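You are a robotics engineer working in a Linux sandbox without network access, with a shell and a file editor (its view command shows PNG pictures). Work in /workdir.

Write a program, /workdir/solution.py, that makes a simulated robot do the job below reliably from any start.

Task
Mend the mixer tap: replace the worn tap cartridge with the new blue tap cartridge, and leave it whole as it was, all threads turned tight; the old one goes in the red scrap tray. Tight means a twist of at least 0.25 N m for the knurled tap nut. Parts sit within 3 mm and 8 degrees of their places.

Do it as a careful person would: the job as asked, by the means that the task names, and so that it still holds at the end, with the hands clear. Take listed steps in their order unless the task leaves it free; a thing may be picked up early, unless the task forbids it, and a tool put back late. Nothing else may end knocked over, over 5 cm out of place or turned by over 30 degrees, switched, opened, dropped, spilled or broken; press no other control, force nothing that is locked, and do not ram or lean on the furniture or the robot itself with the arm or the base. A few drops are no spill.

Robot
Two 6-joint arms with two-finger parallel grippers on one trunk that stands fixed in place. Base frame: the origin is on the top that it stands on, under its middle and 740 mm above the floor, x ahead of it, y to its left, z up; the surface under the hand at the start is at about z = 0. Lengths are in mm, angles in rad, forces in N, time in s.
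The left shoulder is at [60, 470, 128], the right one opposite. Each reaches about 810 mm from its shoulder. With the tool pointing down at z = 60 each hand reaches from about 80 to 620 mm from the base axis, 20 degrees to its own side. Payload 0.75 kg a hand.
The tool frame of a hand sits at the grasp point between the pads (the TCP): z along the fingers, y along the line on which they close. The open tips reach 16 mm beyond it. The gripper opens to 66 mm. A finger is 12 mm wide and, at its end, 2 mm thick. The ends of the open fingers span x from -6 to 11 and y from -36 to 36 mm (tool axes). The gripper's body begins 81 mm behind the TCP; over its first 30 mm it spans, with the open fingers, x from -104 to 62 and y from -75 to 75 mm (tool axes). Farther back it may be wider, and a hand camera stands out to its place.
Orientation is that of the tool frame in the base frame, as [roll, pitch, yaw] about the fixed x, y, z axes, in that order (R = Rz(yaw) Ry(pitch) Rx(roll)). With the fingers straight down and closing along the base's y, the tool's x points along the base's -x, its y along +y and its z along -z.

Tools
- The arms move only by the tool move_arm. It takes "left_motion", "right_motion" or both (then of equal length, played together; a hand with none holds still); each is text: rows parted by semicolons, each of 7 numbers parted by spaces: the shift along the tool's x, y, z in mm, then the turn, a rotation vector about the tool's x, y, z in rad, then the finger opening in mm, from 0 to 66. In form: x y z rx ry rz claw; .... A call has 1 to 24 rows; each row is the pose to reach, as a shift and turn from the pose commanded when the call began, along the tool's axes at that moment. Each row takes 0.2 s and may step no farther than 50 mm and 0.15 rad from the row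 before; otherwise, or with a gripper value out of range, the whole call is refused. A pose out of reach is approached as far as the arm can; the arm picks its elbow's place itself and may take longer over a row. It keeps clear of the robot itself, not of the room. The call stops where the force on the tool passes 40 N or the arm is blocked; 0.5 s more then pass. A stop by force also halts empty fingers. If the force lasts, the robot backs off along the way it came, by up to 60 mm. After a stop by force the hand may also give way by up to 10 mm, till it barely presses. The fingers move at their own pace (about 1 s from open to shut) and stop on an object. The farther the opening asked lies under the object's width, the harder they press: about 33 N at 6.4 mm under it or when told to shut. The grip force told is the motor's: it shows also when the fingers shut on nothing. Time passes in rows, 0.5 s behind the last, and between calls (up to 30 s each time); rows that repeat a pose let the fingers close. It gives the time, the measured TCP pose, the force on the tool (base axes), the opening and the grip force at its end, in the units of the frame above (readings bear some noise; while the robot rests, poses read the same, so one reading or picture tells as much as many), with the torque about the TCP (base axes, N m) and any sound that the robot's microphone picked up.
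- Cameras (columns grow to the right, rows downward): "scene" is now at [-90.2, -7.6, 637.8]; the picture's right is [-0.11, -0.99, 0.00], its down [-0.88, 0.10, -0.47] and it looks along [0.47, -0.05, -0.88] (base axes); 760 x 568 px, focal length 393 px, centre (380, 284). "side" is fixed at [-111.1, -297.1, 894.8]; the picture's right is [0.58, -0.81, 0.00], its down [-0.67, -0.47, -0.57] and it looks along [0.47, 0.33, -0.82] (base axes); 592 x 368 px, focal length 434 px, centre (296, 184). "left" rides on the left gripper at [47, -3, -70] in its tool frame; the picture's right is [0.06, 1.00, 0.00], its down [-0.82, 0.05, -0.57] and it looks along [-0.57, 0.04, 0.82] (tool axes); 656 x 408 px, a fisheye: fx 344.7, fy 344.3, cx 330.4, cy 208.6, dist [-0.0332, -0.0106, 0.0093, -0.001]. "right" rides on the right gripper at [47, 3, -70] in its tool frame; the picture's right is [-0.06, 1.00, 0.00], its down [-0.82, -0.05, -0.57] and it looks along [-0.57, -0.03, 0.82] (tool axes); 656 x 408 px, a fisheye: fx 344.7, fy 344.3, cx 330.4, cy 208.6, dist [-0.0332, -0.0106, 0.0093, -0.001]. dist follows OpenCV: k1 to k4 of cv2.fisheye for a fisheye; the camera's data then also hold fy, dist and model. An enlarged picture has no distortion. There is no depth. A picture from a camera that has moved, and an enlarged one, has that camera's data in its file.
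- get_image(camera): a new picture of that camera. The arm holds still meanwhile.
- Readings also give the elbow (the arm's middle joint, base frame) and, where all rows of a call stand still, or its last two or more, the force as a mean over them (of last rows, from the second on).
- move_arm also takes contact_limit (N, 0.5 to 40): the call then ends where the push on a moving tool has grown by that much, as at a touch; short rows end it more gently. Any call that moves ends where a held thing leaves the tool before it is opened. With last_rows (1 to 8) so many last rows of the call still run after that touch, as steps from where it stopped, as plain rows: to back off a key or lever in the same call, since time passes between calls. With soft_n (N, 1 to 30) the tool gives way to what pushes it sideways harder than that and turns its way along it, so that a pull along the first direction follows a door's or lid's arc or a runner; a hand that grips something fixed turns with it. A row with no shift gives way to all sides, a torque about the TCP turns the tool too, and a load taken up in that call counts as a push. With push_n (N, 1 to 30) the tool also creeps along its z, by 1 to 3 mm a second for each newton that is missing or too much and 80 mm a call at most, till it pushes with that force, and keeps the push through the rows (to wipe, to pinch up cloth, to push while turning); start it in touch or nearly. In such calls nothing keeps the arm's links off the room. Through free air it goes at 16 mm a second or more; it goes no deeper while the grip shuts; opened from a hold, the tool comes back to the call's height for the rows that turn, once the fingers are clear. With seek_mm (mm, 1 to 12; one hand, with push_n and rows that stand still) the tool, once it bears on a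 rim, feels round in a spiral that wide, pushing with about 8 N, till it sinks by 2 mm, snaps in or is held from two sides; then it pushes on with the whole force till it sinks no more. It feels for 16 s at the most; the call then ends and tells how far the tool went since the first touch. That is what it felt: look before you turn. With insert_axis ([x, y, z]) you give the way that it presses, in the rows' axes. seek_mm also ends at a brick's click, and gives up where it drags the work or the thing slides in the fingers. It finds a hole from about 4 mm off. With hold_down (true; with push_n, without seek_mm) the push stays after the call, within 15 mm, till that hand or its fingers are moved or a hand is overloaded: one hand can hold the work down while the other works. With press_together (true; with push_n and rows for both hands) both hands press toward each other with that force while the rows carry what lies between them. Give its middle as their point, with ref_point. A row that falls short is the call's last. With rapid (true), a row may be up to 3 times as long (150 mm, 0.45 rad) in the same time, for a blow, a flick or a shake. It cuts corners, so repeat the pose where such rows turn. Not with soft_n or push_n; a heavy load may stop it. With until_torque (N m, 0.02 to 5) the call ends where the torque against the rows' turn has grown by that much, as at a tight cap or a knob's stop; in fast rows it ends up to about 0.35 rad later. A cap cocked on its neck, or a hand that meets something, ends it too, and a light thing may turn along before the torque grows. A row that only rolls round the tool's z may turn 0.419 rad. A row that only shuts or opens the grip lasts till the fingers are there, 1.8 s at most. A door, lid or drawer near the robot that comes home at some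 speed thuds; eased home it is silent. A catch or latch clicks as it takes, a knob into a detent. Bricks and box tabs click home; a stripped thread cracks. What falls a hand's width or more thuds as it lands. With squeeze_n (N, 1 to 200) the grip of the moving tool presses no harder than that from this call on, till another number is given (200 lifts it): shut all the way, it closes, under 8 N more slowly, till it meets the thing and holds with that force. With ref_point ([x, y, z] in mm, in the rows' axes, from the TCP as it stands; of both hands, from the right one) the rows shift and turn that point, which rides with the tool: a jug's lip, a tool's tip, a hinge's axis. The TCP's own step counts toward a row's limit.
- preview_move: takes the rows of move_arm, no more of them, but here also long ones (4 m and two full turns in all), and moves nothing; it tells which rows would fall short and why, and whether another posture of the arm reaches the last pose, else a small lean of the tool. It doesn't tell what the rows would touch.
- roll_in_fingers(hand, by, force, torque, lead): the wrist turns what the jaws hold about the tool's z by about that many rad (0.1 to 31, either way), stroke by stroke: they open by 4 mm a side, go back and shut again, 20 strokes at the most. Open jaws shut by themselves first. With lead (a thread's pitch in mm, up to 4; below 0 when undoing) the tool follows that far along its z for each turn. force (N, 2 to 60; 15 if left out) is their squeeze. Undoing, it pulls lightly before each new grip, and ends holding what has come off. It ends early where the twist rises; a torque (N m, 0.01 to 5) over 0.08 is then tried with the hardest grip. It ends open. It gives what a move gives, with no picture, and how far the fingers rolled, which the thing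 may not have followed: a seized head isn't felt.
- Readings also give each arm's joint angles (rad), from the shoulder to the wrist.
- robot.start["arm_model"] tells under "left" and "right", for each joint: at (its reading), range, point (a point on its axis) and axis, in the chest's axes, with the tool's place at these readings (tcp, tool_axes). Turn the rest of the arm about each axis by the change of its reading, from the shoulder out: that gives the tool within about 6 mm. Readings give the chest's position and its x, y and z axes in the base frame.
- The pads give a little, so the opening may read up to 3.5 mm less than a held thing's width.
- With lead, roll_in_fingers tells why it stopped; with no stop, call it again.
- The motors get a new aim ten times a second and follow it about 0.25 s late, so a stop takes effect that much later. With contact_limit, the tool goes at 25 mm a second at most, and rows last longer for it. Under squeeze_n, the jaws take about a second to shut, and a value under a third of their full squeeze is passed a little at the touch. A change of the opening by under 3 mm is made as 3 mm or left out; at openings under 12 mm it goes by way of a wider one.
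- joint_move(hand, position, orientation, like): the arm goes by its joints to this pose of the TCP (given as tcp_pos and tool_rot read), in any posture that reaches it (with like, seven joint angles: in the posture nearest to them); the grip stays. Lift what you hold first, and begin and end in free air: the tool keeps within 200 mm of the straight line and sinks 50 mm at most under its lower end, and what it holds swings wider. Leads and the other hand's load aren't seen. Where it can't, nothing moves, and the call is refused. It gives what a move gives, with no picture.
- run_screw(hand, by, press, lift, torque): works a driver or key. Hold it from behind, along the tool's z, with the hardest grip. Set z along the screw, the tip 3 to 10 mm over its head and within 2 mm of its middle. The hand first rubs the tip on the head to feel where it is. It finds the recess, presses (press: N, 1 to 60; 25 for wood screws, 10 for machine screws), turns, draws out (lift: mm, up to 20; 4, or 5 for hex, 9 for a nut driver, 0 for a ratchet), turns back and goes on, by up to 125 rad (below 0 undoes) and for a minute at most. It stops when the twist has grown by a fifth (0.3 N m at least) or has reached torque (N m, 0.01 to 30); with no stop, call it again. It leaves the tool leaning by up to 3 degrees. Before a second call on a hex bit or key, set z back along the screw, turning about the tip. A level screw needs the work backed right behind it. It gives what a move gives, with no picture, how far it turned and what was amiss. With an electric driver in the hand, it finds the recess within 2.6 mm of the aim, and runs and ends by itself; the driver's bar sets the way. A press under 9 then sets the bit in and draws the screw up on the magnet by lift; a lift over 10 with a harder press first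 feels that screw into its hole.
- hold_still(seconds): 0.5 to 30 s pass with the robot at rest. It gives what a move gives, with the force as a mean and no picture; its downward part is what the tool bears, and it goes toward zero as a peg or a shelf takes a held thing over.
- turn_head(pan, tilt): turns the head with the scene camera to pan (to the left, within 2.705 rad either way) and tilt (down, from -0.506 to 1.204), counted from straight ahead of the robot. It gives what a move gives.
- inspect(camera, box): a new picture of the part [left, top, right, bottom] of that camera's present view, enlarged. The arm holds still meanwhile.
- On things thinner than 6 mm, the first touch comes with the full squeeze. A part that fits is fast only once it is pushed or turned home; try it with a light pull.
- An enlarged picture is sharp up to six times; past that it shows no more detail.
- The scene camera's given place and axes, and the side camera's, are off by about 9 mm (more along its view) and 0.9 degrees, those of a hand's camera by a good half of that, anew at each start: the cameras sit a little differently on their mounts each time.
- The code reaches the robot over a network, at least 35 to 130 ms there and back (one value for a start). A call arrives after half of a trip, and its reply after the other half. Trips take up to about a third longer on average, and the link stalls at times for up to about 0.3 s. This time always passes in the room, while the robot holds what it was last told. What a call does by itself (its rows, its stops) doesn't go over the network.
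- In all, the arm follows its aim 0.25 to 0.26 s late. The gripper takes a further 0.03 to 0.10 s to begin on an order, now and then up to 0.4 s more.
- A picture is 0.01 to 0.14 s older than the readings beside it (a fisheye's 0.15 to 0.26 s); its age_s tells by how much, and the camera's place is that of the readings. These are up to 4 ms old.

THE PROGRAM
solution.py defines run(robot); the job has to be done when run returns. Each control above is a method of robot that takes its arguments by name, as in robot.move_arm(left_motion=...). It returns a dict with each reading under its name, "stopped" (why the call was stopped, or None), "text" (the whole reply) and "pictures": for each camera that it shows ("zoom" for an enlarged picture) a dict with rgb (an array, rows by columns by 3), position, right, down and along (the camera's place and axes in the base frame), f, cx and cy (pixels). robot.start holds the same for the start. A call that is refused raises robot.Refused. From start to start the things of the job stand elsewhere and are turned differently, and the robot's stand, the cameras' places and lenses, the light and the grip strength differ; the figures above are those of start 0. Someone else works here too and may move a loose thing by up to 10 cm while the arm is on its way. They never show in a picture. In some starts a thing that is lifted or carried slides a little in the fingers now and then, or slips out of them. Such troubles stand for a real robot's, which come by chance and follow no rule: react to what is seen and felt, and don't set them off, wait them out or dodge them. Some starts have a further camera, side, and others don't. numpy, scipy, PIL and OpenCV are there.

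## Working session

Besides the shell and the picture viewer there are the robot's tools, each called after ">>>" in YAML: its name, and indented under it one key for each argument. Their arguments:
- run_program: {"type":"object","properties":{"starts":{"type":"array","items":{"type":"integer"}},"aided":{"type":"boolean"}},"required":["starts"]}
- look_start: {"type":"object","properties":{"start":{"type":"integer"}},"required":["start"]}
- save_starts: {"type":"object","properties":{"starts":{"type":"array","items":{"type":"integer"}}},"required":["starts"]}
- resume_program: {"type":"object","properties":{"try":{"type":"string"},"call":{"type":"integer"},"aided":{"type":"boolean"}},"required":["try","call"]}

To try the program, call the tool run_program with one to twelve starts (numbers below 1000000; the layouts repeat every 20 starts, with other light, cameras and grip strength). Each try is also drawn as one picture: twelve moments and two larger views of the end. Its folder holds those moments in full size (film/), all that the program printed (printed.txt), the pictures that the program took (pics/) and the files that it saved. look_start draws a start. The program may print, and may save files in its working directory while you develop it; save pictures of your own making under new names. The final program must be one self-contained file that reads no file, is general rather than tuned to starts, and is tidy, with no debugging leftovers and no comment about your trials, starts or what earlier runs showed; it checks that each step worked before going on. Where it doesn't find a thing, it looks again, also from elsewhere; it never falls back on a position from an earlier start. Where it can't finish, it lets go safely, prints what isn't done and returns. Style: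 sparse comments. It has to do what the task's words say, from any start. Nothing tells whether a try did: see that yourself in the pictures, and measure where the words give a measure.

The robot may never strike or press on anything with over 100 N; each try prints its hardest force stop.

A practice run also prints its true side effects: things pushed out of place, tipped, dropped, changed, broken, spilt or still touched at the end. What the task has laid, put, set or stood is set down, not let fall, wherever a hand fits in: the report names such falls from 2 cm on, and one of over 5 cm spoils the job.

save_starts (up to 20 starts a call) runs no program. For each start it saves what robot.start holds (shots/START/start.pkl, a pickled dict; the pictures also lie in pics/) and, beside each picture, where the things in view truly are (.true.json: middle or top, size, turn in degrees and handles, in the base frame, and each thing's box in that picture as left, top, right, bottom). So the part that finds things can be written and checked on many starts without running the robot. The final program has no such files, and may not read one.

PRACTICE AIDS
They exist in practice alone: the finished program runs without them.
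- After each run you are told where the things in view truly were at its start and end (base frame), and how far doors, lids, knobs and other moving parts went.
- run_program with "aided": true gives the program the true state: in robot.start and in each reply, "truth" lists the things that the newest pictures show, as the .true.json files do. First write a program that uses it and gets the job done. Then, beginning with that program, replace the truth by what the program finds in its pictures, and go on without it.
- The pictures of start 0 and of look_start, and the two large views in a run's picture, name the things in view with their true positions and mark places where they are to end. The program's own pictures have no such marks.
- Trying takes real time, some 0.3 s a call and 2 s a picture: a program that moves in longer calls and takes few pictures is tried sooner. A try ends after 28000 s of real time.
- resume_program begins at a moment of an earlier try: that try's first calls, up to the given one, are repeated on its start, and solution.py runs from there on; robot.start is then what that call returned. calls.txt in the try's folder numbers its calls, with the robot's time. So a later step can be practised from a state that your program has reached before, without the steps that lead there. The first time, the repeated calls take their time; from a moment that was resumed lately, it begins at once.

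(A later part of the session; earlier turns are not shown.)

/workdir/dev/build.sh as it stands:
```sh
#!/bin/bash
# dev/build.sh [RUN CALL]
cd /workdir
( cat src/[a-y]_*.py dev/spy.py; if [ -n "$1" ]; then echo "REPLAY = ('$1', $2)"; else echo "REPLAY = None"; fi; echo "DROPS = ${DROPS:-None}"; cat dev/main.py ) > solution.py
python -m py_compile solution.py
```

```bash
cd /workdir && DROPS=None dev/build.sh && tail -30 solution.py && cat dev/spy.py
```

```text
                                yield w
                    job.ways, job.fetched = once, False
                    try: return fetch(arm, part)
                    finally: del job.ways
                return fetch(arm, part)
            job.fetch = forced
        if DROPS and DROPS.get("bank"):
            job2, ways2, done = spy.job, spy.job.ways, set()
            def banked(p, spot, side, arms, cramped=False):
                if side == 1 and p.shape is not LEVER and len(arms) == 2 and p.name not in done:
                    if not cramped: return
                    for w in ways2(p, spot, side, arms, True):
                        if abs(w.grasp[2, 1]) > 0.2:
                            done.add(p.name); say("! BANKED", p.name, show(w.grasp)); yield w
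                yield from ways2(p, spot, side, arms, cramped)
            job2.ways = banked
        if DROPS and DROPS.get("body"):
            job3, ways3, done3 = spy.job, spy.job.ways, []
            def leaned(p, spot, side, arms, cramped=False):
                if p is job3.new and len(arms) == 2 and not done3:
                    n = int(abs(sum(spy.start["right_tcp_pos"])) * 10) % 4
                    good = list(itertools.islice((w for w in ways3(p, spot, side, arms, cramped) if w.grasp[2, 3] < 55 and w.arm is job3.right), 4))
                    for w in good[n % max(1, len(good)):] + good:
                        done3.append(1); say("! BODY", show(w.grasp)); yield w
                yield from ways3(p, spot, side, arms, cramped)
            job3.ways = leaned
        spy.job.mend()
        print("calls", spy.n)
    except Exception:
        say(traceback.format_exc()); print(traceback.format_exc()[-600:])
# ---- development only
import pickle, json, time, traceback, sys
np.set_printoptions(precision=2, suppress=True, linewidth=250)
_LOGF = None
def say(*a):
    global _LOGF
    if _LOGF is None: _LOGF = open("log.txt", "w")
    print(*a, file=_LOGF, flush=True)
def show(T):
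    return "[%.1f %.1f %.1f | %.1f %.1f %.1f]" % (*T[:3, 3], *np.degrees([T[0, 2], T[1, 2], np.arctan2(T[1, 0], T[0, 0])]))
class Spy:
    KEYS = {"lever": "mixer lever", "dome": "chrome dome", "ring": "hot limit ring", "nut": "knurled tap nut", "worn cartridge": "worn tap cartridge", "blue cartridge": "blue tap cartridge"}
    def __init__(s, robot, replay=()):
        s.r, s.start, s.Refused, s.n, s.job, s.replay = robot, robot.start, robot.Refused, 0, None, list(replay)
        if s.replay: s.start = s.replay.pop(0)
        s.dropped = []
        s.out = open("record.pkl", "wb"); s.keep(dict(s.start))
        s.truth = {t["name"]: t for t in s.start.get("truth") or [] if "centre" in t}
        s.origin = np.array(s.truth["chrome dome"]["centre"]) * [1, 1, 0] if "chrome dome" in s.truth else None
    def keep(s, item):
        pickle.dump(item, s.out); s.out.flush()
    def true(s, part, tap=None):
        t = s.truth.get(s.KEYS[part.name])
        if not t or s.origin is None: return ""
        c = np.array(t["centre"]) - s.origin + (0 if tap is not None or s.job.tap is None else s.job.tap[:3, 3])
        return "TRUE c=%.0f %.0f %.0f foot=%.0f yaw=%.0f tilt=%.0f" % (*c, t["foot_top_z"][0], (t["yaw"] + 270) % 360 - 180, t["tilt"])
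    def meddle(s, kw):
        """Deliberate drops, to practise on."""
        side = "left" if "left_motion" in kw else "right"
        a = getattr(s.job, side)
        if not DROPS or not a.load or len(kw) > 1: return kw
        rows = np.array([r.split() for r in kw[side + "_motion"].split(";")], float)
        if len(rows) < 4 or norm(rows[-1, :3]) < 25 or rows[:, 6].max() > a.held - 3: return kw
        rng = np.random.default_rng(int(abs(sum(s.start["right_tcp_pos"])) * 10) + 1000 * s.n + DROPS.get("seed", 0))
        name = a.load.name
        if s.dropped.count(name) >= 1 or rng.random() > DROPS.get(name.split()[-1], DROPS["all"]): return kw
        k = rng.integers(1, min(len(rows), 14))
        if DROPS.get("over"):
            ats = [inv(s.job.tap) @ a.T @ nudge(r) for r in rows]
            ks = [i for i, T in enumerate(ats) if i and norm(T[:2, 3]) < 40 and (T @ s.job.hold)[2, 3] > s.job.top + 3]
            if not ks: return kw
            k = min(ks[rng.integers(min(len(ks), 3))], 14)
        s.dropped.append(name)
        at = a.T @ nudge(rows[k])
        clear = at[2, 3] > 70 and (norm(gap(at, s.job.tap)[:2]) > 30 or at[2, 3] > s.job.top + 60)
        tip = rng.uniform(-0.35, 0.35) * (rng.random() < 0.6) * clear
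        if "cartridge" in name and DROPS.get("tip"): tip = rng.choice([-1, 1]) * DROPS["tip"] * clear
        out = rows[:k + 1].copy()
        out[:, 4] += np.clip(tip, -0.02 * (1 + np.arange(k + 1)), 0.02 * (1 + np.arange(k + 1)))
        extra = [out[-1] + [0, 0, 0, 0, (tip - (out[-1, 4] - rows[k, 4])) * t, 0, 0] for t in (0.34, 0.67, 1)] if tip else []
        out = np.vstack([out] + extra)
        if not tip: out[-1:, 6] = min(66, a.held + 7)
        hold = np.tile(out[-1], (6, 1)); hold[:3, 6] = min(66, a.held + 7); hold[3:, 6] = a.claw
        say("! DROP", name, show(inv(s.job.tap) @ at), round(tip, 2))
        return a.motion(np.vstack([out, hold]))
    def __getattr__(s, name):
        def call(**kw):
            old = bool(s.replay)
            if old:
                e = s.replay.pop(0); r = e["reply"]
                if e["name"] != name: raise RuntimeError(f"replay differs at {s.n + 1}: {e['name']} / {name}")
            else:
                if name == "move_arm": kw = s.meddle(kw)
                r = getattr(s.r, name)(**kw)
            s.n += 1
            for t in r.get("truth") or []:
                if "centre" in t: s.truth[t["name"]] = t
            side = "left" if "left_motion" in kw or kw.get("camera") == "left" else "right"
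            a = s.job and getattr(s.job, side)
            s.keep(dict(n=s.n, name=name, kw=kw, reply=dict(r), T=a and a.T, mount=a and a.mount, tap=s.job and s.job.tap, hold=s.job and s.job.hold))
            if "right_tcp_pos" in r:
                extra = [l for l in r["text"].split("\n") if not l.startswith(("left_", "right_", "chest", "head", "time", "right joints", "left joints", "stops so"))]
                opts = {k: (np.round(v, 2) if k == "insert_axis" else v) for k, v in kw.items() if not k.endswith("motion")}
                mo = kw.get("right_motion") or kw.get("left_motion") or ""
                last = np.array(mo.split(";")[-1].split(), float) if mo else ""
                g = lambda k: r[f"{side}_{k}"]
                say(f"  #{s.n} t={r['time']} {side[0]} {mo.count(';') + 1 if mo else name} {last} {opts or ''} p={g('tcp_pos')} w={g('grip_width')} g={g('grip_force')} F={g('wrist_force')} T={g('wrist_torque')} {' | '.join(extra)}")
            else:
                say(f"  #{s.n} pic {kw}")
            return r
        return call
def records(path):
    out = []
    with open(path, "rb") as f:
        while True:
            try: out.append(pickle.load(f))
            except (EOFError, pickle.UnpicklingError): return out
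```

```bash
cd /workdir && sed -n 820,1230p dev/final_v18.py
```

```text
def cell(points):
    return (points[..., 1::-1] - TABLE[0, 0, 1::-1]) / CELL


def look_up(chart, points):
    return sample(chart, cell(points).reshape(1, -1, 2)).reshape(points.shape[:-1])


def blobs(view, mask, z, least, most):
    _, _, stats, middles = cv2.connectedComponentsWithStats(mask.astype(np.uint8))
    places = view.on_plane(middles[1:], z)
    depth = apply(inv(view.T), places)[:, 2]
    area = stats[1:, cv2.CC_STAT_AREA] * depth ** 3 / view.f ** 2 / norm(places - view.T[:3, 3], axis=1)
    return list(places[(area > least) & (area < most) & (depth > 0)])


def cleaned(mask, size):
    return cv2.morphologyEx(mask.astype(np.uint8), cv2.MORPH_OPEN, np.ones((size, size)))


def guess_board(view):
    """The board's pose, up to quarter turns, where wood lies inside its outline and mat outside."""
    wood, mat = (cv2.GaussianBlur(from_above(view, colour, BOARD[2]), (0, 0), 1) for colour in ("wood", "mat"))
    places = TABLE[cv2.dilate(wood, np.ones((15, 15))) > 0.8][:, None]
    P, _, N = board_outline(np.zeros(3), 10)
    best = (0.3, None)
    for yaw in np.radians(np.arange(-45, 45, 5)) if len(places) else ():
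        inner, outer = (cell(places + (P + s * N) @ turn(yaw * UP).T) for s in (-7, 12))
        score = (sample(wood, inner) * sample(mat, outer)).mean(1)
        if score.max() > best[0]:
            best = (score.max(), upright(places[score.argmax(), 0], yaw))
    return best[1]


def changes(view, before):
    uv = view.within(before)
    mat, was_mat = view.mask("mat") > 0, sample(before.mask("mat"), uv) > 0.5
    d = cv2.GaussianBlur(view.log - sample(before.log, uv), (0, 0), 1)
    return (abs(d - np.median(d[mat & was_mat], 0)).max(-1) > 0.13) & before.shows(uv) & (was_mat | ~mat)


def distance(free):
    return CELL * cv2.distanceTransform(free.astype(np.uint8), cv2.DIST_L2, 5)


def from_mat(view):
    return distance(cv2.medianBlur(from_above(view, "mat", 20), 3) < 0.5)


def from_leaflet(view):
    bright = sample(view.light, view.project(TABLE)) > 0.7 * np.median(view.light[view.mask("mat") > 0])
    paper = cv2.blur(from_above(view, "grey") * bright, (21, 21)) > 0.47
    return distance(cleaned(cleaned(~paper, 25) == 0, 21) == 0)


def from_box(points, X, low, high):
    local = apply(inv(X), points)
    return norm(local - np.clip(local, low, high), axis=-1)


def rounded(X, low, high):
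    """A box with a square base stands for a round thing, which four narrower boxes fit more closely."""
    if norm(np.r_[-low[:2], high[1]] - high[0]) > 1:
        return [(X, low, high)]
    return [(X @ spin(a), low * [1, 0.42, 1], high * [1, 0.42, 1]) for a in np.arange(4) * np.pi / 4]


def hand_points(opening, slim=False):
    """Points on the fingers, the camera and the gripper's body, in the tool frame."""
    fingers = [[x, side * (opening / 2 + y), 16 - t] for t in np.linspace(0, 97, 20) for side in (-1, 1)
               for x in np.linspace(-1.6 - 0.167 * t, 8.7 + 0.249 * t, 3) for y in (0, 2 + 0.284 * t)]
    camera = block((35, 70, 3), (-22, 22, 4), (-62, -81, 2))
    rail = block((-38, 38, 5), (-75, 75, 8), (-81, -121, 3))
    bracket = block((-104, 62, 9), (-25, 25, 3), (-100, -160, 4))
    envelope = block((-104, 62, 9), (-75, 75, 8), (-81, -141, 3))
    return np.vstack([fingers, camera, *([rail, bracket] if slim else [envelope])])


# ---------------------------------------------------------------- the job

WIDE = [110, 0, 550, 240]
IN_HAND, SIDEWAYS = (20, 0.5, 20, 0.008, 0.2, 0.02), (21, 21, 0, 0, 0, 0)
HEAD_POSES = ((-0.25, 1.1), (0.35, 1.1), (-0.8, 1.1))
TRAY, TRAY_FLOOR, LEAFLET = np.array([65.0, 75.0, 25.0]), 4.0, 265.0
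LEDGE, HOOKED = 87.0, shift(-16, 0, 177) @ pitch(-np.pi / 2)
POST = np.array([[[-60, -35, 0], [30, 35, 600]], [[-48, -48, 0], [48, 48, 20]]])
FOOT = np.array([[[-150, -100, 0], [100, 100, 18]], [[-65, -65, 0], [65, 65, 170]]])
Way = collections.namedtuple("Way", "arm spot grasp opening side")


def alike(T, others, within):
    """How many of the other poses are much the same as T."""
    return sum(norm(gap(T, other) * [1, 1, 1, 60, 60, 60]) < within for other in others)


class Job:
    def __init__(self, robot):
        self.robot, self.mishaps = robot, (Trouble, robot.Refused, ValueError)
        self.arms = self.right, self.left = Arm(robot, "right"), Arm(robot, "left")
        self.parts = self.worn, self.nut, _, _, self.lever, self.new = parts()
        self.stack = list(self.parts[:-1])
        self.tap = self.tray = self.bare = self.leaflet = self.hold = self.perch = None
        self.head = np.eye(4)
        self.before, self.misses, self.barred = [], [], []

    @property
    def top(self):
        return max([128] + [part.seat + part.shape.height for part in self.stack])

    def level(self, p):
        within = lambda X, size: (abs(apply(inv(X), p)[:2]) < size[:2]).all()
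        return LEDGE if p[2] > LEDGE else BOARD[2] * within(self.tap, BOARD) + TRAY_FLOOR * within(self.tray, TRAY)

    # ------------------------------------------------------------ looking with the head

    def scene(self, point=None, half=0):
        if point is None:
            view = self.overview = View(self.robot.get_image(camera="scene")["pictures"]["scene"])
            self.lens = view.T
            view.T = view.T @ self.head
            return view
        whole = self.overview
        r = half * whole.f / norm(point - whole.T[:3, 3]) * np.array([1.34, 1])
        c = np.clip(whole.project(point), r, np.array([whole.w, whole.h]) - r)
        view = View(self.robot.inspect(camera="scene", box=[int(a) for a in (*(c - r), *(c + r))])["pictures"]["zoom"])
        view.T = whole.T @ inv(self.lens) @ view.T
        view.fresh = sample(whole.fresh, view.within(whole))
        return view

    def head_views(self):
        for pan, tilt in HEAD_POSES:
            self.robot.turn_head(pan=pan, tilt=tilt)
            self.robot.hold_still(seconds=0.5)
            yield self.scene()

    def look_round(self, look, name):
        for view in self.head_views():
            if (found := look(view)) is not None:
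                return found
        raise Trouble(f"the {name} was not found")

    def find_tap(self, whole):
        board = guess_board(whole)
        if board is None:
            return None
        view, found = self.scene(board[:3, 3] + 60 * UP, 150), []
        for quarter in range(4):
            fit = fit_board(view, inv(board @ spin(quarter * np.pi / 2)) @ view.T, 2, False)
            if fit:
                seen = view.T @ inv(fit[0])
                found.append((seen, fit_shape(view, WHOLE_TAP, seen, seen, np.array([1, 1, 1, 0.01, 0.01, 0.02]))[1]))
        if not found:
            return None
        seen = best(found)[0]
        tap = upright(seen[:3, 3] * [1, 1, 0], heading(seen))
        self.head = inv(self.lens) @ tap @ inv(seen) @ self.lens
        return tap

    def align(self):
        """A hand finds the tap's place better than the head does, so the head's view is shifted to agree."""
        arm = self.right
        for x, y in ((-15, 0), (-55, 0), (-15, -45), (-15, 45)):
            arm.glide(*arm.line(self.tap @ downward([x, y, 285])), rest=1)
            view = arm.picture(WIDE)
            if fit := fit_board(view, inv(self.tap) @ view.T, 13, True):
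                error = pose(p=gap(self.tap @ fit[0], view.T)[:3] * [0.75, 0.75, 0])
                self.tap, self.head = error @ self.tap, inv(self.lens) @ error @ self.lens @ self.head
                arm.learn(self.tap @ fit[0], fit[1])
                return arm.glide(*arm.line(arm.lookout), rest=1)
        raise Trouble("the hand camera does not show the tap's board")

    def find_tray(self, whole):
        for place in blobs(whole, whole.mask("red"), 10, 9000, 40000):
            return upright(place * [1, 1, 0], heading(self.tap))
        return None

    # ------------------------------------------------------------ finding a loose part

    def suspects(self, view, part, before=None):
        """Where something shows that is not accounted for, nearest first to where the part last was."""
        board, tray, *others = (view.covered(apply(X, block(*zip(low - 2, high + 2, (2, 2, 2)))))
                                for X, low, high in self.boxes(part))
        plain = view.mask("mat") + board * view.mask("wood") + tray * view.mask("red") > 0
        fresh = (~plain if before is None else changes(view, before)) & ~np.any(others, 0)
        own = view.mask("brass" if part.colour in ("warm", "wood") else part.colour) > 0
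        margin = 7 if view is self.overview else 25
        view.fresh = cv2.dilate(cleaned(fresh, 2), np.ones((margin, margin))).astype(np.float32)
        places = []
        for mask in (own & fresh & ~plain, fresh):
            for place in blobs(view, cleaned(mask, 3), 20, 120, 7500):
                on_robot = norm(place) < 90 or any(norm((place - arm.shoulder)[:2]) < 150 for arm in self.arms)
                likely = before is not None or place[0] > 0 and not on_robot and look_up(self.leaflet, place) > 0
                if likely and norm(place - self.tap[:3, 3]) < 600 and all(norm(place - p) > 20 for p in places):
                    places.append(place)
        return sorted(places, key=lambda p: norm(p - part.last))[:5]

    def examine(self, view, part, place, rests, tilt):
        """The part's fits near that place, each a quality, a spot and a side. rests: the heights and slants to try."""
        own = view.mask(part.colour) * view.fresh * view.covered(place + block((-45, 45, 2), (-45, 45, 2), (0, 0, 1)))
        found = []
        for side, shape in enumerate(part.sides):
            centre, guesses = (shape.points.min(0) + shape.points.max(0)) / 2, []
            spins, length = part.spins(side), norm(shape.points - centre, axis=1).max()
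            for height, slant in rests:
                seen = pose(turn(slant), view.on_plane(view.project(place), height + centre[2]))
                for yaw in [heading(self.tap)] if spins else np.arange(0, 2 * np.pi, 7 / length):
                    guesses.append(scan(view, shape, seen @ spin(yaw) @ shift(*-centre), SIDEWAYS, 3.5))
            for guess, _ in sorted(guesses, key=lambda g: -g[1])[:4]:
                X, quality = fit_part(view, shape, part.colour, guess, (4, 4, 0, 0, 0, 0 if spins else 0.15),
                                      (20, 20, 1, tilt, tilt, 0.001 if spins else 1))
                inside = view.covered(apply(X, 1.1 * shape.points - 0.1 * centre))
                quality *= 0.6 + 0.4 * own[inside].sum() / (own.sum() + 1)
                doubt = 0.1 * sum(norm(apply(X, centre) - T[:3, 3]) < 30 for T in self.misses)
                if guess[2, 2] > 0.999:
                    X = upright([*X[:2, 3], self.level(apply(X, centre))], heading(X))
                    doubt += 0.2 * (abs(X[2, 3] - guess[2, 3]) > 5)
                found.append((quality - min(doubt, 0.2) - 0.4 * (tilt - 0.02), X, side))
        return found

    def poses(self, view, part, place, tilt):
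        """Fits of the part near that place: lying level, or else leaning on the board's edge."""
        levels = {self.level(place + d) for d in block((-15, 15, 2), (-15, 15, 2), (0, 0, 1))}
        found = self.examine(view, part, place, [(level, 0 * UP) for level in levels], tilt)
        p = apply(inv(self.tap), place)[:2]
        k = np.argmax(abs(p) - BOARD[:2])
        if abs(abs(p[k]) - BOARD[k]) < 35 and max(fit[0] for fit in found) < 0.58:
            edge = np.cross(UP, np.sign(p[k]) * self.tap[:3, k])
            found += self.examine(view, part, place, [(BOARD[2] / 2, angle * edge) for angle in (0.22, 0.45)], 0.15)
        return found

    def lodged(self, view, part):
        """Fits of the part as it lies on the spout or, if it is the lever, as it hangs on the dome's rim."""
        if part is not self.lever:
            places = apply(self.tap, block((-100, -50, 3), (0, 0, 1), (100, 100, 1)))
            return [fit for place in places for fit in self.examine(view, part, place, [(LEDGE, 0 * UP)], 0.04)]
        fits = [fit_part(view, LEVER, part.colour, self.tap @ spin(yaw) @ HOOKED, (0, 4, 4, 0, 0, 0),
                         (3, 20, 20, 0.2, 0.1, 0.1)) for yaw in np.linspace(-0.6, 0.6, 13)]
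        return [(quality, X @ inv(part.sides[0].frame), 0) for X, quality in fits]

    def sightings(self, part):
        for view, before in zip(self.head_views(), self.before):
            for reference in (before, None) if part is self.new else (before,):
                for place in self.suspects(view, part, reference):
                    yield self.poses(self.scene(place, 80), part, place, 0.02)
        self.travel(self.right, self.tap @ downward([-20, 0, self.top + 75]))
        view = self.sight()
        self.park(self.right)
        yield [fit for fit in self.lodged(view, part) if fit[0] > (0.58 if part.shape is DOME else 0.43)]
        posts = (-60, -110), (-60, 90), (-190, -130), (-90, 200), (70, -240)
        for x, y in sorted(posts, key=lambda post: norm(apply(self.tap, [*post, 0]) - part.last)):
            arm, above = self.left if y > 150 else self.right, self.tap @ downward([x, y, 260])
            if arm.posture(above) is not None:
                self.travel(arm, above)
                view = arm.picture(WIDE)
                self.park(arm)
                for place in self.suspects(view, part):
                    yield self.poses(view, part, place, 0.04)

    def search(self, part):
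        self.park(self.right)
        self.park(self.left)
        found = [(0.3, None, 0)]
        for count, fits in enumerate(self.sightings(part)):
            found = sorted(found + fits, key=lambda fit: -fit[0])
            if found[0][0] > max(0.45, 0.62 - 0.03 * count):
                break
        self.bare = from_above(next(self.head_views()), "mat") > 0.5
        if found[0][1] is None:
            raise Trouble(f"the {part.name} was not found")
        part.lay(*found[0][1:])

    # ------------------------------------------------------------ looking with a hand

    def sight(self):
        """A hand picture over the tap; the board in it corrects the arm's pose."""
        arm = self.right
        view = arm.picture(WIDE)
        fit = fit_board(view, inv(self.tap) @ view.T, 3, self.lever not in self.stack + [arm.load])
        if fit:
            arm.learn(self.tap @ fit[0], fit[1])
            view.T = arm.T @ arm.mount
        return view

    def in_hand(self, arm, view):
        """Measures how the part sits in the fingers, for it may slide."""
        part, fits = arm.load, [(arm.T @ self.hold, 0.38)]
        for sunk, x, z, swing, doubt in ((0, 3, 3, 0.08, 0), (9, 7, 14, 0.16, 0.04), (5, 10, 18, 0.6, 0.06)):
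            guess = shift(z=-sunk) @ arm.T @ self.hold
            X, quality = fit_part(view, part.shape, part.colour, guess, (x, 0, z, 0, swing, 0), IN_HAND)
            fits.append((X, quality - doubt))
            if best(fits)[1] > 0.52:
                break
        self.hold = inv(arm.T) @ best(fits)[0]

    def on_table(self, arm, view, part, guess, reach):
        spins = part.spins(part.side)
        tilt = 0.1 if guess[2, 2] < 0.99 else 0.012 if arm.sightings and arm.T[2, 2] < -0.93 else 0.05
        *span, yaw = reach, reach, reach / 3, 0, 0, min(0.2, reach / 60)
        if not arm.sightings:
            *span, yaw = 40, 40, 7, 0.05, 0.05, 0.01
        X, quality = fit_part(view, part.sides[part.side], part.colour, guess, (*span, 0 if spins else yaw),
                              (20, 20, 20, tilt, tilt, 0.001 if spins else 1))
        if quality < (0.33 if part.side else 0.4):
            return None
        if not arm.sightings:
            arm.learn(guess @ inv(X) @ view.T, np.diag([0.1] * 3 + [4000] * 3))
            X, view.T = arm.T @ arm.mount @ inv(view.T) @ X, arm.T @ arm.mount
        return X

    def on_tap(self, part, leans=()):
        """Looks down on the tap for the part: its pose on or above its seat, perhaps with one of the leans, or None."""
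        self.travel(self.right, self.tap @ downward([0, 0, np.clip(self.right.T[2, 3], self.top + 35, self.top + 75)]))
        view, yaw, shape = self.sight(), 0.0 if part.round else 1.0, part.shape

        def fit(guess, reach, tilt):
            span = (reach, reach, 4, 0, 0, yaw * reach / 20)
            return fit_part(view, shape, part.colour, guess, span, (20, 20, 20, tilt, tilt, yaw + 0.001))

        X, quality = fit(self.tap @ shift(z=part.seat), 3, 0.01)
        if quality < 0.6:
            raised = [self.tap @ shift(z=part.seat + height) for height in np.arange(4, part.entry + 24, 8)]
            tilts = [pose(p=shape.middle) @ spin(a) @ pitch(lean) @ spin(-a) @ pose(p=-shape.middle)
                     for lean in leans for a in np.arange(8) * np.pi / 4]
            cocked = [scan(view, shape, T @ E, SIDEWAYS, 3.5) for T in raised for E in tilts]
            raised += [T for T, _ in sorted(cocked, key=lambda guess: -guess[1])[:6]]
            X, quality = best([(X, quality + 0.1)] + [fit(T, 7, 0.1) for T in raised])
        quality -= 0.1 * sum(norm(gap(X, T)[:3]) < 8 for T in self.misses)
        return X if quality > 0.53 and X[2, 3] > part.seat - 8 else None

    # ------------------------------------------------------------ room

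    def boxes(self, part):
        """What stands about, other than the part: each a pose with the low and the high corner."""
        column = np.array([28, 28, self.top])
        fixed = [(self.tap, BOARD * [-1, -1, 0], BOARD), (self.tray, TRAY * [-1, -1, 0], TRAY),
                 (self.tap, column * [-1, -1, 0], column), (self.tap, SPOUT * [1, -1, 0.7], SPOUT * [0, 1, 1])]
        loose = [(p.spot, p.sides[p.side].points) for p in self.parts if p.spot is not None and p is not part]
        loose += [(self.tap @ shift(z=self.lever.seat), LEVER.points)] * (self.lever in self.stack)
        return fixed + [(X, points.min(0), points.max(0)) for X, points in loose]

    def obstacles(self, part, slim=False):
        things = [piece for box in self.boxes(part) for piece in (rounded(*box) if slim else [box])]
        feet = [(pose(p=arm.shoulder * [1, 1, 0]), *box) for arm in self.arms for box in FOOT]
        return things + feet + [(np.eye(4), *box) for box in POST]

    def room(self, T, opening, part, slim=False):
        """How far the hand at T keeps from everything but the part and what is under the fingers."""
        points = apply(T, hand_points(opening, slim))
        if points[:, 2].min() < -1 or not from_box(points + UP, self.tap, -BOARD, BOARD).all():
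            return 0.0
        points[:, 2] += 8 * (points[:, 2] < 30)
        gaps = [from_box(points, *box).min() for box in self.obstacles(part, slim)]
        return min(look_up(self.leaflet, points).min(), *gaps)

    def stance(self, part, side):
        """The held part's pose on a spot from which it comes to rest on that side, without the hand leaning too far."""
        rest = part.sides[side].frame
        fingers = (rest @ inv(self.hold))[:3, 2]
        for lean in (0.78, 0.65, 0.5, 0.35):
            excess = max(0, np.arccos(-fingers[2].clip(-1, 1)) - lean)
            frame = part.shape.resting(pose(turn(excess * unit(np.cross(UP, fingers) + 1e-9))) @ rest).frame
            if apply(frame @ inv(self.hold), hand_points(66))[:, 2].min() > -2:
                break
        return frame

    def spot_costs(self, part, arms):
        view = self.scene()
        things = sum(from_above(view, colour) for colour in ("blue", "red", "warm")) > 0.5
        free = (self.bare & ~things) | (from_above(view, "mat") > 0.5)
        room = distance(cv2.medianBlur(free.astype(np.uint8), 3))
        for X, low, high in self.obstacles(part):
            room = np.minimum(room, from_box(TABLE, X, low - 200 * UP, high + 200 * UP))
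        away, tail = norm(TABLE - self.tap[:3, 3], axis=-1), room
        if part is self.lever:
            tail = np.min([sample(room, cell(TABLE - x * self.tap[:3, 0])) + x / 4 for x in (0, 35, 70)], 0)
        short = lambda value, least: np.maximum(0, least - value)
        cost = 0.6 * away + 1.2 * short(away, 170) + 2 * short(tail, 65) + 20 * short(tail, 42)
        cost += short(self.leaflet, 145) + 20 * short(self.leaflet, 110)
        cost += short(TABLE[..., 0], 100) + 20 * short(norm(TABLE, axis=-1), 140)
        for arm in arms:
            reach = norm((TABLE - arm.shoulder)[..., :2], axis=-1)
            cost += 2 * short(-reach, -420) + 20 * short(-reach, -540) + short(reach, 270) + 20 * short(reach, 220)
        return room, cost

    def free_spot(self, part, side, arms):
        """Where the held part can rest on that side with room for the hand, now and when it is taken up again."""
        room, cost = self.spot_costs(part, arms)
        grasp, tight = self.stance(part, side) @ inv(self.hold), []
        raised = shift(z=max(4, -apply(grasp, hand_points(66))[:, 2].min()))
        turns = (0, 1, -1, 2, -2, 3, -3, 4) if side or grasp[2, 2] > -0.8 else (0,)
        for index, eighths in itertools.product(np.argsort(cost, axis=None)[:4000:8], turns):
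            X = upright(TABLE.reshape(-1, 3)[index], heading(self.tap) + eighths * np.pi / 4)
            if look_up(room, apply(X, part.sides[side].points)).min() <= 12 or alike(X @ grasp, self.barred, 60):
                continue
            margin = min(14, self.room(raised @ X @ grasp, 66 if side else part.opening, part))
            if margin > 2 and all(arms[0].posture(shift(z=z) @ X @ grasp) is not None for z in (0, 70)):
                if margin < 14 or all(way.side != part.after[side] for way in self.ways(part, X, side, arms[-1:])):
                    tight.append((X, margin))
                elif arms[0].reaches(X @ grasp):
                    return X
                else:
                    self.barred.append(X @ grasp)
        if not tight:
            raise Trouble(f"there is no room for the {part.name}")
        return best(tight)[0]

    # ------------------------------------------------------------ moving

    def travel(self, arm, goal):
        """Over whatever is in the way; if stopped, back again and then higher and wider of the robot's own body."""
```

```bash
cd /workdir && sed -n 1230,1620p dev/final_v18.py
```

```text
        """Over whatever is in the way; if stopped, back again and then higher and wider of the robot's own body."""
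        points = np.vstack([hand_points(arm.claw)] + ([apply(self.hold, arm.load.shape.points)] if arm.load else []))
        for margin, detour in ((0, 0), (40, 0.35)):
            path = arm.line(goal)
            for T, phase in zip(path, np.linspace(0, np.pi, len(path))):
                T[:3, 3] += detour * np.sin(phase) * gap(T, arm.lookout)[:3]
                P = apply(T, points)
                floor = LEAFLET + 24 - 8 * np.maximum(0, look_up(self.leaflet, P) - 15)
                floor = np.maximum(floor, 46 if arm.load else 105)
                for X, low, high in self.boxes(arm.load):
                    aside = from_box(P, X, low - 999 * UP, high + 999 * UP)
                    floor = np.maximum(floor, X[2, 3] + high[2] + 24 - 2 * np.maximum(0, aside - 30))
                wrist = apply(T, [0, 0, -200]) - arm.shoulder
                highest = np.sqrt(max(0, 585 ** 2 - wrist[:2] @ wrist[:2])) - wrist[2]
                T[2, 3] += min(max(0, (floor + margin - P[:, 2]).max()), highest)
            if arm.glide(*(arm.eased(path) if len(path) > 2 else []), goal, rest=1) or norm(gap(arm.T, goal)[:3]) < 12:
                return
            done = np.argmin([norm(gap(arm.T, T) * [1, 1, 1, 80, 80, 80]) for T in path])
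            arm.glide(*list(arm.eased(path[:max(1, done)]))[::-1], rest=1)
        self.barred.append(goal)
        raise Trouble(f"the {arm.side} arm was stopped on its way")

    def park(self, arm):
        if norm(gap(arm.T, arm.lookout)[:3]) > 100:
            self.travel(arm, arm.lookout)

    def grip(self, arm, part, grasp):
        """Asks the fingers no farther shut than their full force needs."""
        width = part.width(grasp)
        for _ in range(2):
            if not arm.fingers(width - 10 if width > 22 else 0, 1)["stopped"]:
                break
        self.hold, arm.held = inv(grasp), arm.width
        arm.load = part if max(2.5, width - 5) < arm.width < width + 6.5 else None
        return arm.load is not None

    @staticmethod
    def let_go(arm, opening, lift):
        before, arm.load = arm.T, None
        arm.fingers(opening, 1)
        arm.glide(before @ shift(z=-lift), step=12, rest=1)

    # ------------------------------------------------------------ on the table

    def ways(self, part, spot, side, arms, cramped=False):
        """The ways to pick the part up that leave room for the hand and suit the joints, the best first."""
        options, turns = [], np.arange(-5, 7) * np.pi / 6 if part.spins(side) else [0]
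        offsets = [(0, 0, 0)] + [(-4, 0, 0), (4, 0, 0)] * cramped
        for (cost, grasp, after), offset in itertools.product(part.grasps(side, cramped), offsets):
            grasp = grasp @ shift(*offset)
            width = part.width(inv(part.sides[side].frame) @ grasp)
            for angle, opening in itertools.product(turns, {gape(width), min(66, width + 10)}):
                X = spot @ spin(angle)
                room = self.room(X @ grasp, opening, part, cramped)
                if room > 1:
                    tight = 3 * max(0, 7 - room) + (width - opening) / 8
                    total = cost + norm(offset) + abs(angle) / 2 + 15 * alike(X @ grasp, self.misses, 25) + tight
                    options += [(total + 8 * i, Way(arm, X, grasp, opening, after)) for i, arm in enumerate(arms)]
        for _, way in sorted(options, key=lambda option: option[0]):
            if all(way.arm.posture(way.spot @ way.grasp @ shift(z=-height)) is not None for height in (0, 85)):
                yield way

    def line_up(self, part, way):
        """Brings the fingers round the part, looking three times on the way. False if it is not as expected."""
        arm, X, grasp = way.arm, way.spot, way.grasp
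        clear = np.clip(apply(inv(grasp), part.sides[part.side].points)[:, 2].min(), -45, 0) - 16
        for height, reach in ((clear - 40, 24), (clear - 6, 7), (0, 3)):
            goal = X @ grasp @ shift(z=height)
            keyed = reach > 10 and part is self.new and not part.side and grasp[2, 2] < -0.99
            if keyed:
                goal = goal @ shift(x=-20) @ pitch(0.35)
            if reach > 10:
                self.travel(arm, goal)
                arm.settle(goal, 4, 2)
            elif not arm.descend(goal, 2 if height else 1):
                return False
            view = arm.picture(WIDE)
            seen = self.on_table(arm, view, part, X, reach)
            if seen is None and (reach > 10 or height and not part.side and grasp[2, 2] < -0.95):
                return False
            X = X if seen is None else seen
            if keyed and (angle := lug_angle(view, X)):
                part.lay(upright([*X[:2, 3], way.spot[2, 3]], heading(X) + angle), 0)
                self.misses.pop()
                return False
        return arm.descend(X @ grasp, 1)

    def pick_up(self, part, way):
        arm, shape = way.arm, part.sides[part.side]
        part.spot, arm.claw = None, way.opening
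        self.misses.append(way.spot @ way.grasp)
        if not (self.line_up(part, way) and self.grip(arm, part, inv(shape.frame) @ way.grasp)):
            self.let_go(arm, way.opening, 40)
            return False
        self.misses = []
        p = apply(inv(self.tap), way.spot[:3, 3]) * [1, 1, 0]
        away = self.tap[:3, :3] @ (p - np.clip(p, SPOUT * [1, -1, 0], SPOUT * [0, 1, 0]))
        aside = away * max(0, 45 / (norm(away) + 1) - 1)
        arm.glide(*(pose(p=lift) @ arm.T for lift in (12 * UP, aside + 14 * UP, aside + 30 * UP)), step=10, rest=1)
        self.in_hand(arm, arm.picture(WIDE))
        return True

    def set_down(self, arm, spot, side=0):
        part = arm.load
        goal = lambda height: shift(z=height) @ spot @ self.stance(part, side) @ inv(self.hold)
        self.travel(arm, goal(22))
        self.in_hand(arm, arm.picture(WIDE))
        arm.descend(goal(6), 4)
        for _ in range(5):
            before = arm.T
            arm.press(4, 5)
            X = arm.T @ self.hold @ inv(self.stance(part, side))
            if gap(arm.T, before)[2] < 1.5 and X[2, 3] < spot[2, 3] + 6:
                break
        part.lay(upright([*X[:2, 3], spot[2, 3]], heading(X)), side)
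        self.let_go(arm, gape(arm.held), 38 - np.clip(apply(self.hold, part.shape.points)[:, 2].min(), -45, 0))

    def fetch(self, arm, part):
        """Ends with the part in this arm's fingers, held the way it goes on the tap."""
        other = self.left if arm is self.right else self.right
        for attempt in range(min(10, 15 - len(self.misses))):
            if part.spot is None:
                self.search(part)
            roomy, cramped = (self.ways(part, part.spot, part.side, (arm, other), tight) for tight in (False, True))
            for way in itertools.chain(roomy, cramped):
                self.park(other if way.arm is arm else arm)
                if all(way.arm.reaches(way.spot @ way.grasp @ shift(z=-height)) for height in (0, 85)):
                    break
            else:
                self.misses.append(part.spot)
                part.spot = None
                raise Trouble(f"the {part.name} is out of reach")
            spun = inv(way.spot) @ part.spot
            if self.pick_up(part, way):
                if attempt < 3 and not part.side and part is not self.nut:
                    self.hold = self.hold @ spun
                tipped, askew = part.side, gap(np.eye(4), part.grasp @ self.hold)
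                if way.arm is arm and not tipped and norm(askew[:3]) < 18 and norm(askew[3:]) < 0.2:
                    return
                spot = self.free_spot(part, way.side, (way.arm, way.arm if way.side else arm))
                self.set_down(way.arm, spot, way.side)
                if tipped and part.shape is CARTRIDGE:
                    part.spot = None
        raise Trouble(f"the {part.name} could not be picked up")

    # ------------------------------------------------------------ on the tap

    def take_off(self, part):
        arm, seated = self.right, self.tap @ shift(z=part.seat)
        spot = seated if self.perch is None else self.perch
        grasps = [spot @ part.grasp @ pitch(lean) for lean in (0, 0.25, -0.25, 0.5, -0.5)]
        grasp = next((T for T in grasps if arm.posture(T @ shift(z=-60)) is not None), grasps[0])
        arm.claw = part.opening
        self.misses += [] if self.perch is None else [self.perch]
        above = grasp @ shift(z=min(-30, grasp[2, 3] - self.top - 32))
        self.travel(arm, above)
        arm.settle(above, 2.5)
        self.sight()
        arm.descend(grasp @ shift(z=-8), 1.5)
        self.sight()
        arm.descend(grasp, 1.0)
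        if part is self.nut:
            self.unscrew(4 if self.perch is None else 0)
        elif not self.grip(arm, part, inv(spot) @ grasp):
            raise Lost(f"the {part.name} was not gripped")
        self.forget(part)
        self.misses = []
        free = lambda: shift(z=self.top + 14 - part.seat) @ seated @ inv(self.hold)
        arm.glide(shift(z=np.clip(gap(arm.T, free())[2], 0, 30)) @ arm.T, step=6)
        if not arm.glide(free(), step=10, rest=1):
            raise Lost(f"the {part.name} does not come off")
        self.in_hand(arm, self.sight())
        arm.glide(free(), step=8)

    def unscrew(self, least):
        """Turns the nut back under a light pull; after the least number of strokes it tries to lift it off."""
        arm, home = self.right, self.right.q[5]
        for stroke in range(bool(least), 10):
            if stroke:
                arm.roll(2.7 - arm.q[5])
            if not self.grip(arm, self.nut, self.nut.grasp):
                raise Lost("the nut was not gripped")
            low = arm.T[2, 3]
            arm.play([arm.row(shift(z=-4))])
            if stroke and arm.roll(-2.7 - arm.q[5])["stopped"]:
                raise Lost("the nut does not turn freely")
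            if stroke >= least:
                arm.glide(shift(z=16) @ arm.T, step=5)
                if arm.T[2, 3] > low + 6.5 and arm.force[2] > -15:
                    arm.glide(shift(z=14) @ arm.T, step=7)
                    return arm.roll(home - arm.q[5])
                arm.glide(shift(z=-16) @ arm.T, step=8)
            arm.play([arm.row(shift(z=2.7))])
            arm.load = None
            arm.fingers(self.nut.opening)
        raise Trouble("the nut does not come off")

    def put_on(self, part):
        arm = self.right
        goal = lambda height: self.tap @ shift(z=part.seat + height) @ inv(self.hold)
        offset = lambda: inv(self.tap @ shift(z=part.seat)) @ arm.T @ self.hold
        look = lambda: self.in_hand(arm, self.sight())
        clear = self.top + 14 - part.seat
        self.travel(arm, goal(clear + 10))
        look()
        arm.descend(goal(clear), 2)
        for attempt in range(6):
            if offset()[2, 3] > max(part.entry + 25, clear - 8):
                arm.descend(goal(clear - 11), 1.2)
            arm.descend(goal(part.entry + 7), 1)
            look()
            arm.descend(goal(part.entry + 3), 0.6)
            if attempt:
                arm.sink(4)
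                if offset()[2, 3] > 6.5:
                    arm.press(part.push, 6, seek_mm=3)
            arm.sink(part.push)
            if part is self.lever and not arm.snapped and offset()[2, 3] < 5:
                arm.press(part.push + 7, 6)
            arm.relax()
            look()
            if arm.snapped or offset()[2, 3] < (6.5 if part is self.nut else 3):
                break
            arm.glide(goal(part.entry + 14), step=8, rest=1)
            look()
        else:
            raise Trouble(f"the {part.name} does not go on")
        home = arm.q[5]
        fast = self.tighten() if part is self.nut else arm.snapped or part is not self.lever
        self.stack.append(part)
        self.let_go(arm, 66, 0)
        if part is self.nut:
            arm.roll(home - arm.q[5])
        arm.glide(shift(z=self.top + 35 - goal(0)[2, 3]) @ goal(0), step=12, rest=1)
        X = self.on_tap(part)
        if not fast or X is not None and (X[2, 3] > part.seat + 3.5 or X[2, 2] < 0.992):
            raise Lost(f"the {part.name} is not home")

    def tighten(self):
        """Runs the nut down stroke by stroke, then draws it up in small steps. False if it binds early or never."""
        arm, turned, drag = self.right, 0.0, [0.05]
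        for _ in range(24):
            if arm.q[5] > 2.4:
                arm.load = None
                arm.fingers(self.nut.opening)
                arm.roll(-2.7 - arm.q[5])
                slid = (self.nut.grasp @ self.hold)[2, 3]
                if slid < -4:
                    arm.glide(shift(z=slid) @ arm.T, step=6)
                if not self.grip(arm, self.nut, shift(z=slid * (slid < -4)) @ inv(self.hold)):
                    raise Lost("the nut was not gripped")
            start = arm.q[5]
            reply = arm.roll(min(2.7, 2.55 - start), 0.25 if turned < 12 else 0.13, until_torque=0.2)
            turned += arm.q[5] - start
            if not reply["stopped"] and arm.torque[2] < 0.3:
                drag.append(arm.torque[2])
                continue
            twists = [0.0]
            while len(twists) < 16 and arm.q[5] < 2.97 and twists[-1] < 0.45:
                arm.roll(0.03)
                twists.append(arm.torque[2] - np.median(drag))
            if np.sort(twists)[-2] > 0.33 or twists[-1] >= 0.45:
                return turned > 12
        return False

    # ------------------------------------------------------------ the steps

    def forget(self, part):
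        self.stack = [other for other in self.stack if other is not part]
        part.spot = self.perch = None

    def take(self, arm, part):
        if part in self.stack or self.perch is not None:
            self.park(self.left)
            self.take_off(part)
            if arm is self.right:
                return
            self.set_down(self.right, self.free_spot(part, 0, self.arms))
        self.fetch(arm, part)

    def tray_spot(self, arm):
        """A spot in the middle of the tray as the hand sees it, for the tray may have been moved."""
        for _ in range(4):
            self.travel(arm, self.tray @ shift(z=45) @ inv(self.hold))
            view = arm.picture([0, 0, 656, 300])
            depth = from_mat(view) * (from_above(view, "red", 20) > 0.5)
            away = norm(TABLE - self.tray[:3, 3], axis=-1)
            spot = np.unravel_index((np.minimum(depth, 55) - 0.2 * away).argmax(), away.shape)
            if depth[spot] > 45 and away[spot] < 35:
                return upright(TABLE[spot] + TRAY_FLOOR * UP, heading(self.tap))
            self.park(arm)
            self.tray = self.look_round(self.find_tray, "scrap tray")
        raise Trouble("the scrap tray was not found")

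    def strip(self, part):
        self.take(self.right, part)
        self.set_down(self.right, self.free_spot(part, 0, (self.right,)))

    def scrap(self, part):
        arm = self.left
        if part.spot is None and part not in self.stack and self.perch is None:
            self.search(part)
            self.tray = self.look_round(self.find_tray, "scrap tray")
            if self.level(apply(part.spot @ part.sides[part.side].frame, part.waists[0])) == TRAY_FLOOR:
                return
        self.take(arm, part)
        self.set_down(arm, self.tray_spot(arm))
        view = arm.picture(WIDE)
        if self.on_table(arm, view, part, part.spot, 7) is None or look_up(from_mat(view), part.spot[:3, 3]) < 25:
            raise Lost(f"the {part.name} does not stand in the tray")
        self.park(arm)

    def mount(self, part):
        self.take(self.right, part)
        self.put_on(part)

    def free_hand(self, part, lost):
        """Puts down what is held, or opens the fingers and lifts them. True if the part may have stayed on the tap."""
        arm = self.left if self.left.load or self.left.T[2, 3] < 200 else self.right
        if arm.load and not lost:
            side = np.argmin([(shape.frame @ inv(self.hold))[2, 2] for shape in part.sides])
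            self.set_down(arm, self.free_spot(part, side, (arm,)), side)
            self.forget(part)
            return False
        near = norm(gap(arm.T, self.tap)[:2]) < 90 and arm.T[2, 3] > 120
        if lost:
            part.last = arm.T[:3, 3] * [1, 1, 0]
            self.forget(part)
        self.let_go(arm, 66 if near else gape(arm.held or 66), 0)
        arm.glide(shift(z=max(10, (self.top + 70 if near else 120) - arm.T[2, 3])) @ arm.T, step=12)
        return near or not lost

    def recover(self, part, trouble):
        lost = isinstance(trouble, Lost)
        if self.free_hand(part, lost) and part.spot is None and part not in self.stack:
            self.park(self.left)
            self.perch = self.on_tap(part, () if lost else (0.25, 0.5))

    def persist(self, step, part):
        trouble = None
        for attempt in range(10):
            try:
                if trouble:
                    self.recover(part, trouble)
                if attempt > 6:
                    break
                return step(part)
            except self.mishaps as error:
                trouble = error
        raise trouble

    def prepare(self):
        for arm in (self.left, self.right):
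            for opening, yaw in itertools.product((66, 54), (0, 0.6, -0.6, 1.2)):
                arm.claw = opening
                arm.glide(*arm.line(arm.lookout @ spin(yaw)), rest=1)
                if arm.calibrate():
                    break
            else:
                raise Trouble(f"the {arm.side} camera does not show the fingers")
        self.tap = self.look_round(self.find_tap, "tap")
        self.align()
        self.tray = self.look_round(self.find_tray, "scrap tray")
        self.before = list(self.head_views())
        self.leaflet = np.min([from_leaflet(view) for view in self.before], 0)
        for part in self.parts:
            part.last = self.tap[:3, 3]
        self.search(self.new)

    def mend(self):
        steps = [(f"take off the {part.name}", self.strip, part) for part in self.stack[:0:-1]]
        steps += [("put the worn cartridge in the tray", self.scrap, self.worn)]
        steps += [(f"fit the {part.name}", self.mount, part) for part in (self.new, *self.stack[1:])]
        try:
            self.prepare()
            while steps:
                self.persist(*steps[0][1:])
                del steps[0]
            print("The tap is mended and the worn cartridge is in the tray.")
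        except self.mishaps as trouble:
            print(f"Stopped: {trouble}. Not done:", "; ".join(step[0] for step in steps))
        for arm in self.arms:
            with contextlib.suppress(*self.mishaps):
                if self.before:
                    self.park(arm)


def run(robot):
    Job(robot).mend()
```

>>> run_program:
  starts: [515,513,517]

```text
start 515: the program ran to its end; ended at 590 s after 482 calls; force stops 0; side effects: none; picture: runs/074_start515/film.png
truly, at the start (base frame, mm): blue tap cartridge middle [188.0, -230.0, 40.0], turned 60.0 degrees; chrome dome middle [200.0, -100.0, 131.0], turned -90.0 degrees; mixer lever middle [165.0, -100.0, 178.0], turned -90.0 degrees; red scrap tray top [170.0, 230.0, 4.0], turned -90.0 degrees; mixer tap leaflet middle [465.0, -139.0, 133.0], turned -98.0 degrees; red scrap tray middle [170.0, 230.0, 13.0], turned -90.0 degrees
truly, at the end (base frame, mm): blue tap cartridge middle [198.0, -100.0, 140.0], turned -91.0 degrees; chrome dome middle [201.0, -101.0, 131.0], turned -90.0 degrees; mixer lever middle [165.0, -100.0, 178.0], turned -90.0 degrees; worn tap cartridge middle [153.0, 240.0, 44.0], turned -90.0 degrees; red scrap tray top [170.0, 230.0, 4.0], turned -90.0 degrees; red scrap tray middle [170.0, 230.0, 13.0], turned -90.0 degrees; mixer tap leaflet middle [465.0, -139.0, 133.0], turned -98.0 degrees
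The tap is mended and the worn cartridge is in the tray.
calls 482

start 513: the program ran to its end; ended at 537 s after 458 calls; force stops 0; side effects: none; picture: runs/074_start513/film.png
truly, at the start (base frame, mm): blue tap cartridge middle [237.0, -238.0, 40.0], turned 34.0 degrees; chrome dome middle [200.0, -100.0, 131.0], turned -90.0 degrees; mixer lever middle [166.0, -100.0, 178.0], turned -90.0 degrees; red scrap tray top [170.0, 230.0, 4.0], turned -90.0 degrees; mixer tap leaflet middle [440.0, 20.0, 133.0], turned -96.0 degrees; red scrap tray middle [170.0, 230.0, 13.0], turned -90.0 degrees
truly, at the end (base frame, mm): blue tap cartridge middle [199.0, -100.0, 140.0], turned -88.0 degrees; chrome dome middle [200.0, -101.0, 131.0], turned -89.0 degrees; mixer lever middle [166.0, -100.0, 178.0], turned -90.0 degrees; worn tap cartridge middle [156.0, 238.0, 44.0], turned -91.0 degrees; red scrap tray top [170.0, 230.0, 4.0], turned -90.0 degrees; red scrap tray middle [170.0, 230.0, 13.0], turned -90.0 degrees
The tap is mended and the worn cartridge is in the tray.
calls 458

start 517: the program ran to its end; ended at 571 s after 465 calls; force stops 0; side effects: none; picture: runs/074_start517/film.png
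truly, at the start (base frame, mm): blue tap cartridge middle [221.0, -261.0, 40.0], turned -63.0 degrees; chrome dome middle [250.0, -50.0, 131.0], turned -90.0 degrees; mixer lever middle [216.0, -50.0, 178.0], turned -90.0 degrees; red scrap tray top [220.0, 280.0, 4.0], turned -90.0 degrees; mixer tap leaflet middle [483.0, -84.0, 133.0], turned -70.0 degrees; red scrap tray middle [220.0, 280.0, 13.0], turned -90.0 degrees
truly, at the end (base frame, mm): blue tap cartridge middle [248.0, -50.0, 140.0], turned -90.0 degrees; chrome dome middle [250.0, -50.0, 131.0], turned -90.0 degrees; mixer lever middle [216.0, -50.0, 178.0], turned -91.0 degrees; worn tap cartridge middle [216.0, 290.0, 44.0], turned -89.0 degrees; red scrap tray top [220.0, 280.0, 4.0], turned -90.0 degrees; red scrap tray middle [220.0, 280.0, 13.0], turned -90.0 degrees; mixer tap leaflet middle [483.0, -84.0, 133.0], turned -70.0 degrees
The tap is mended and the worn cartridge is in the tray.
calls 465
```

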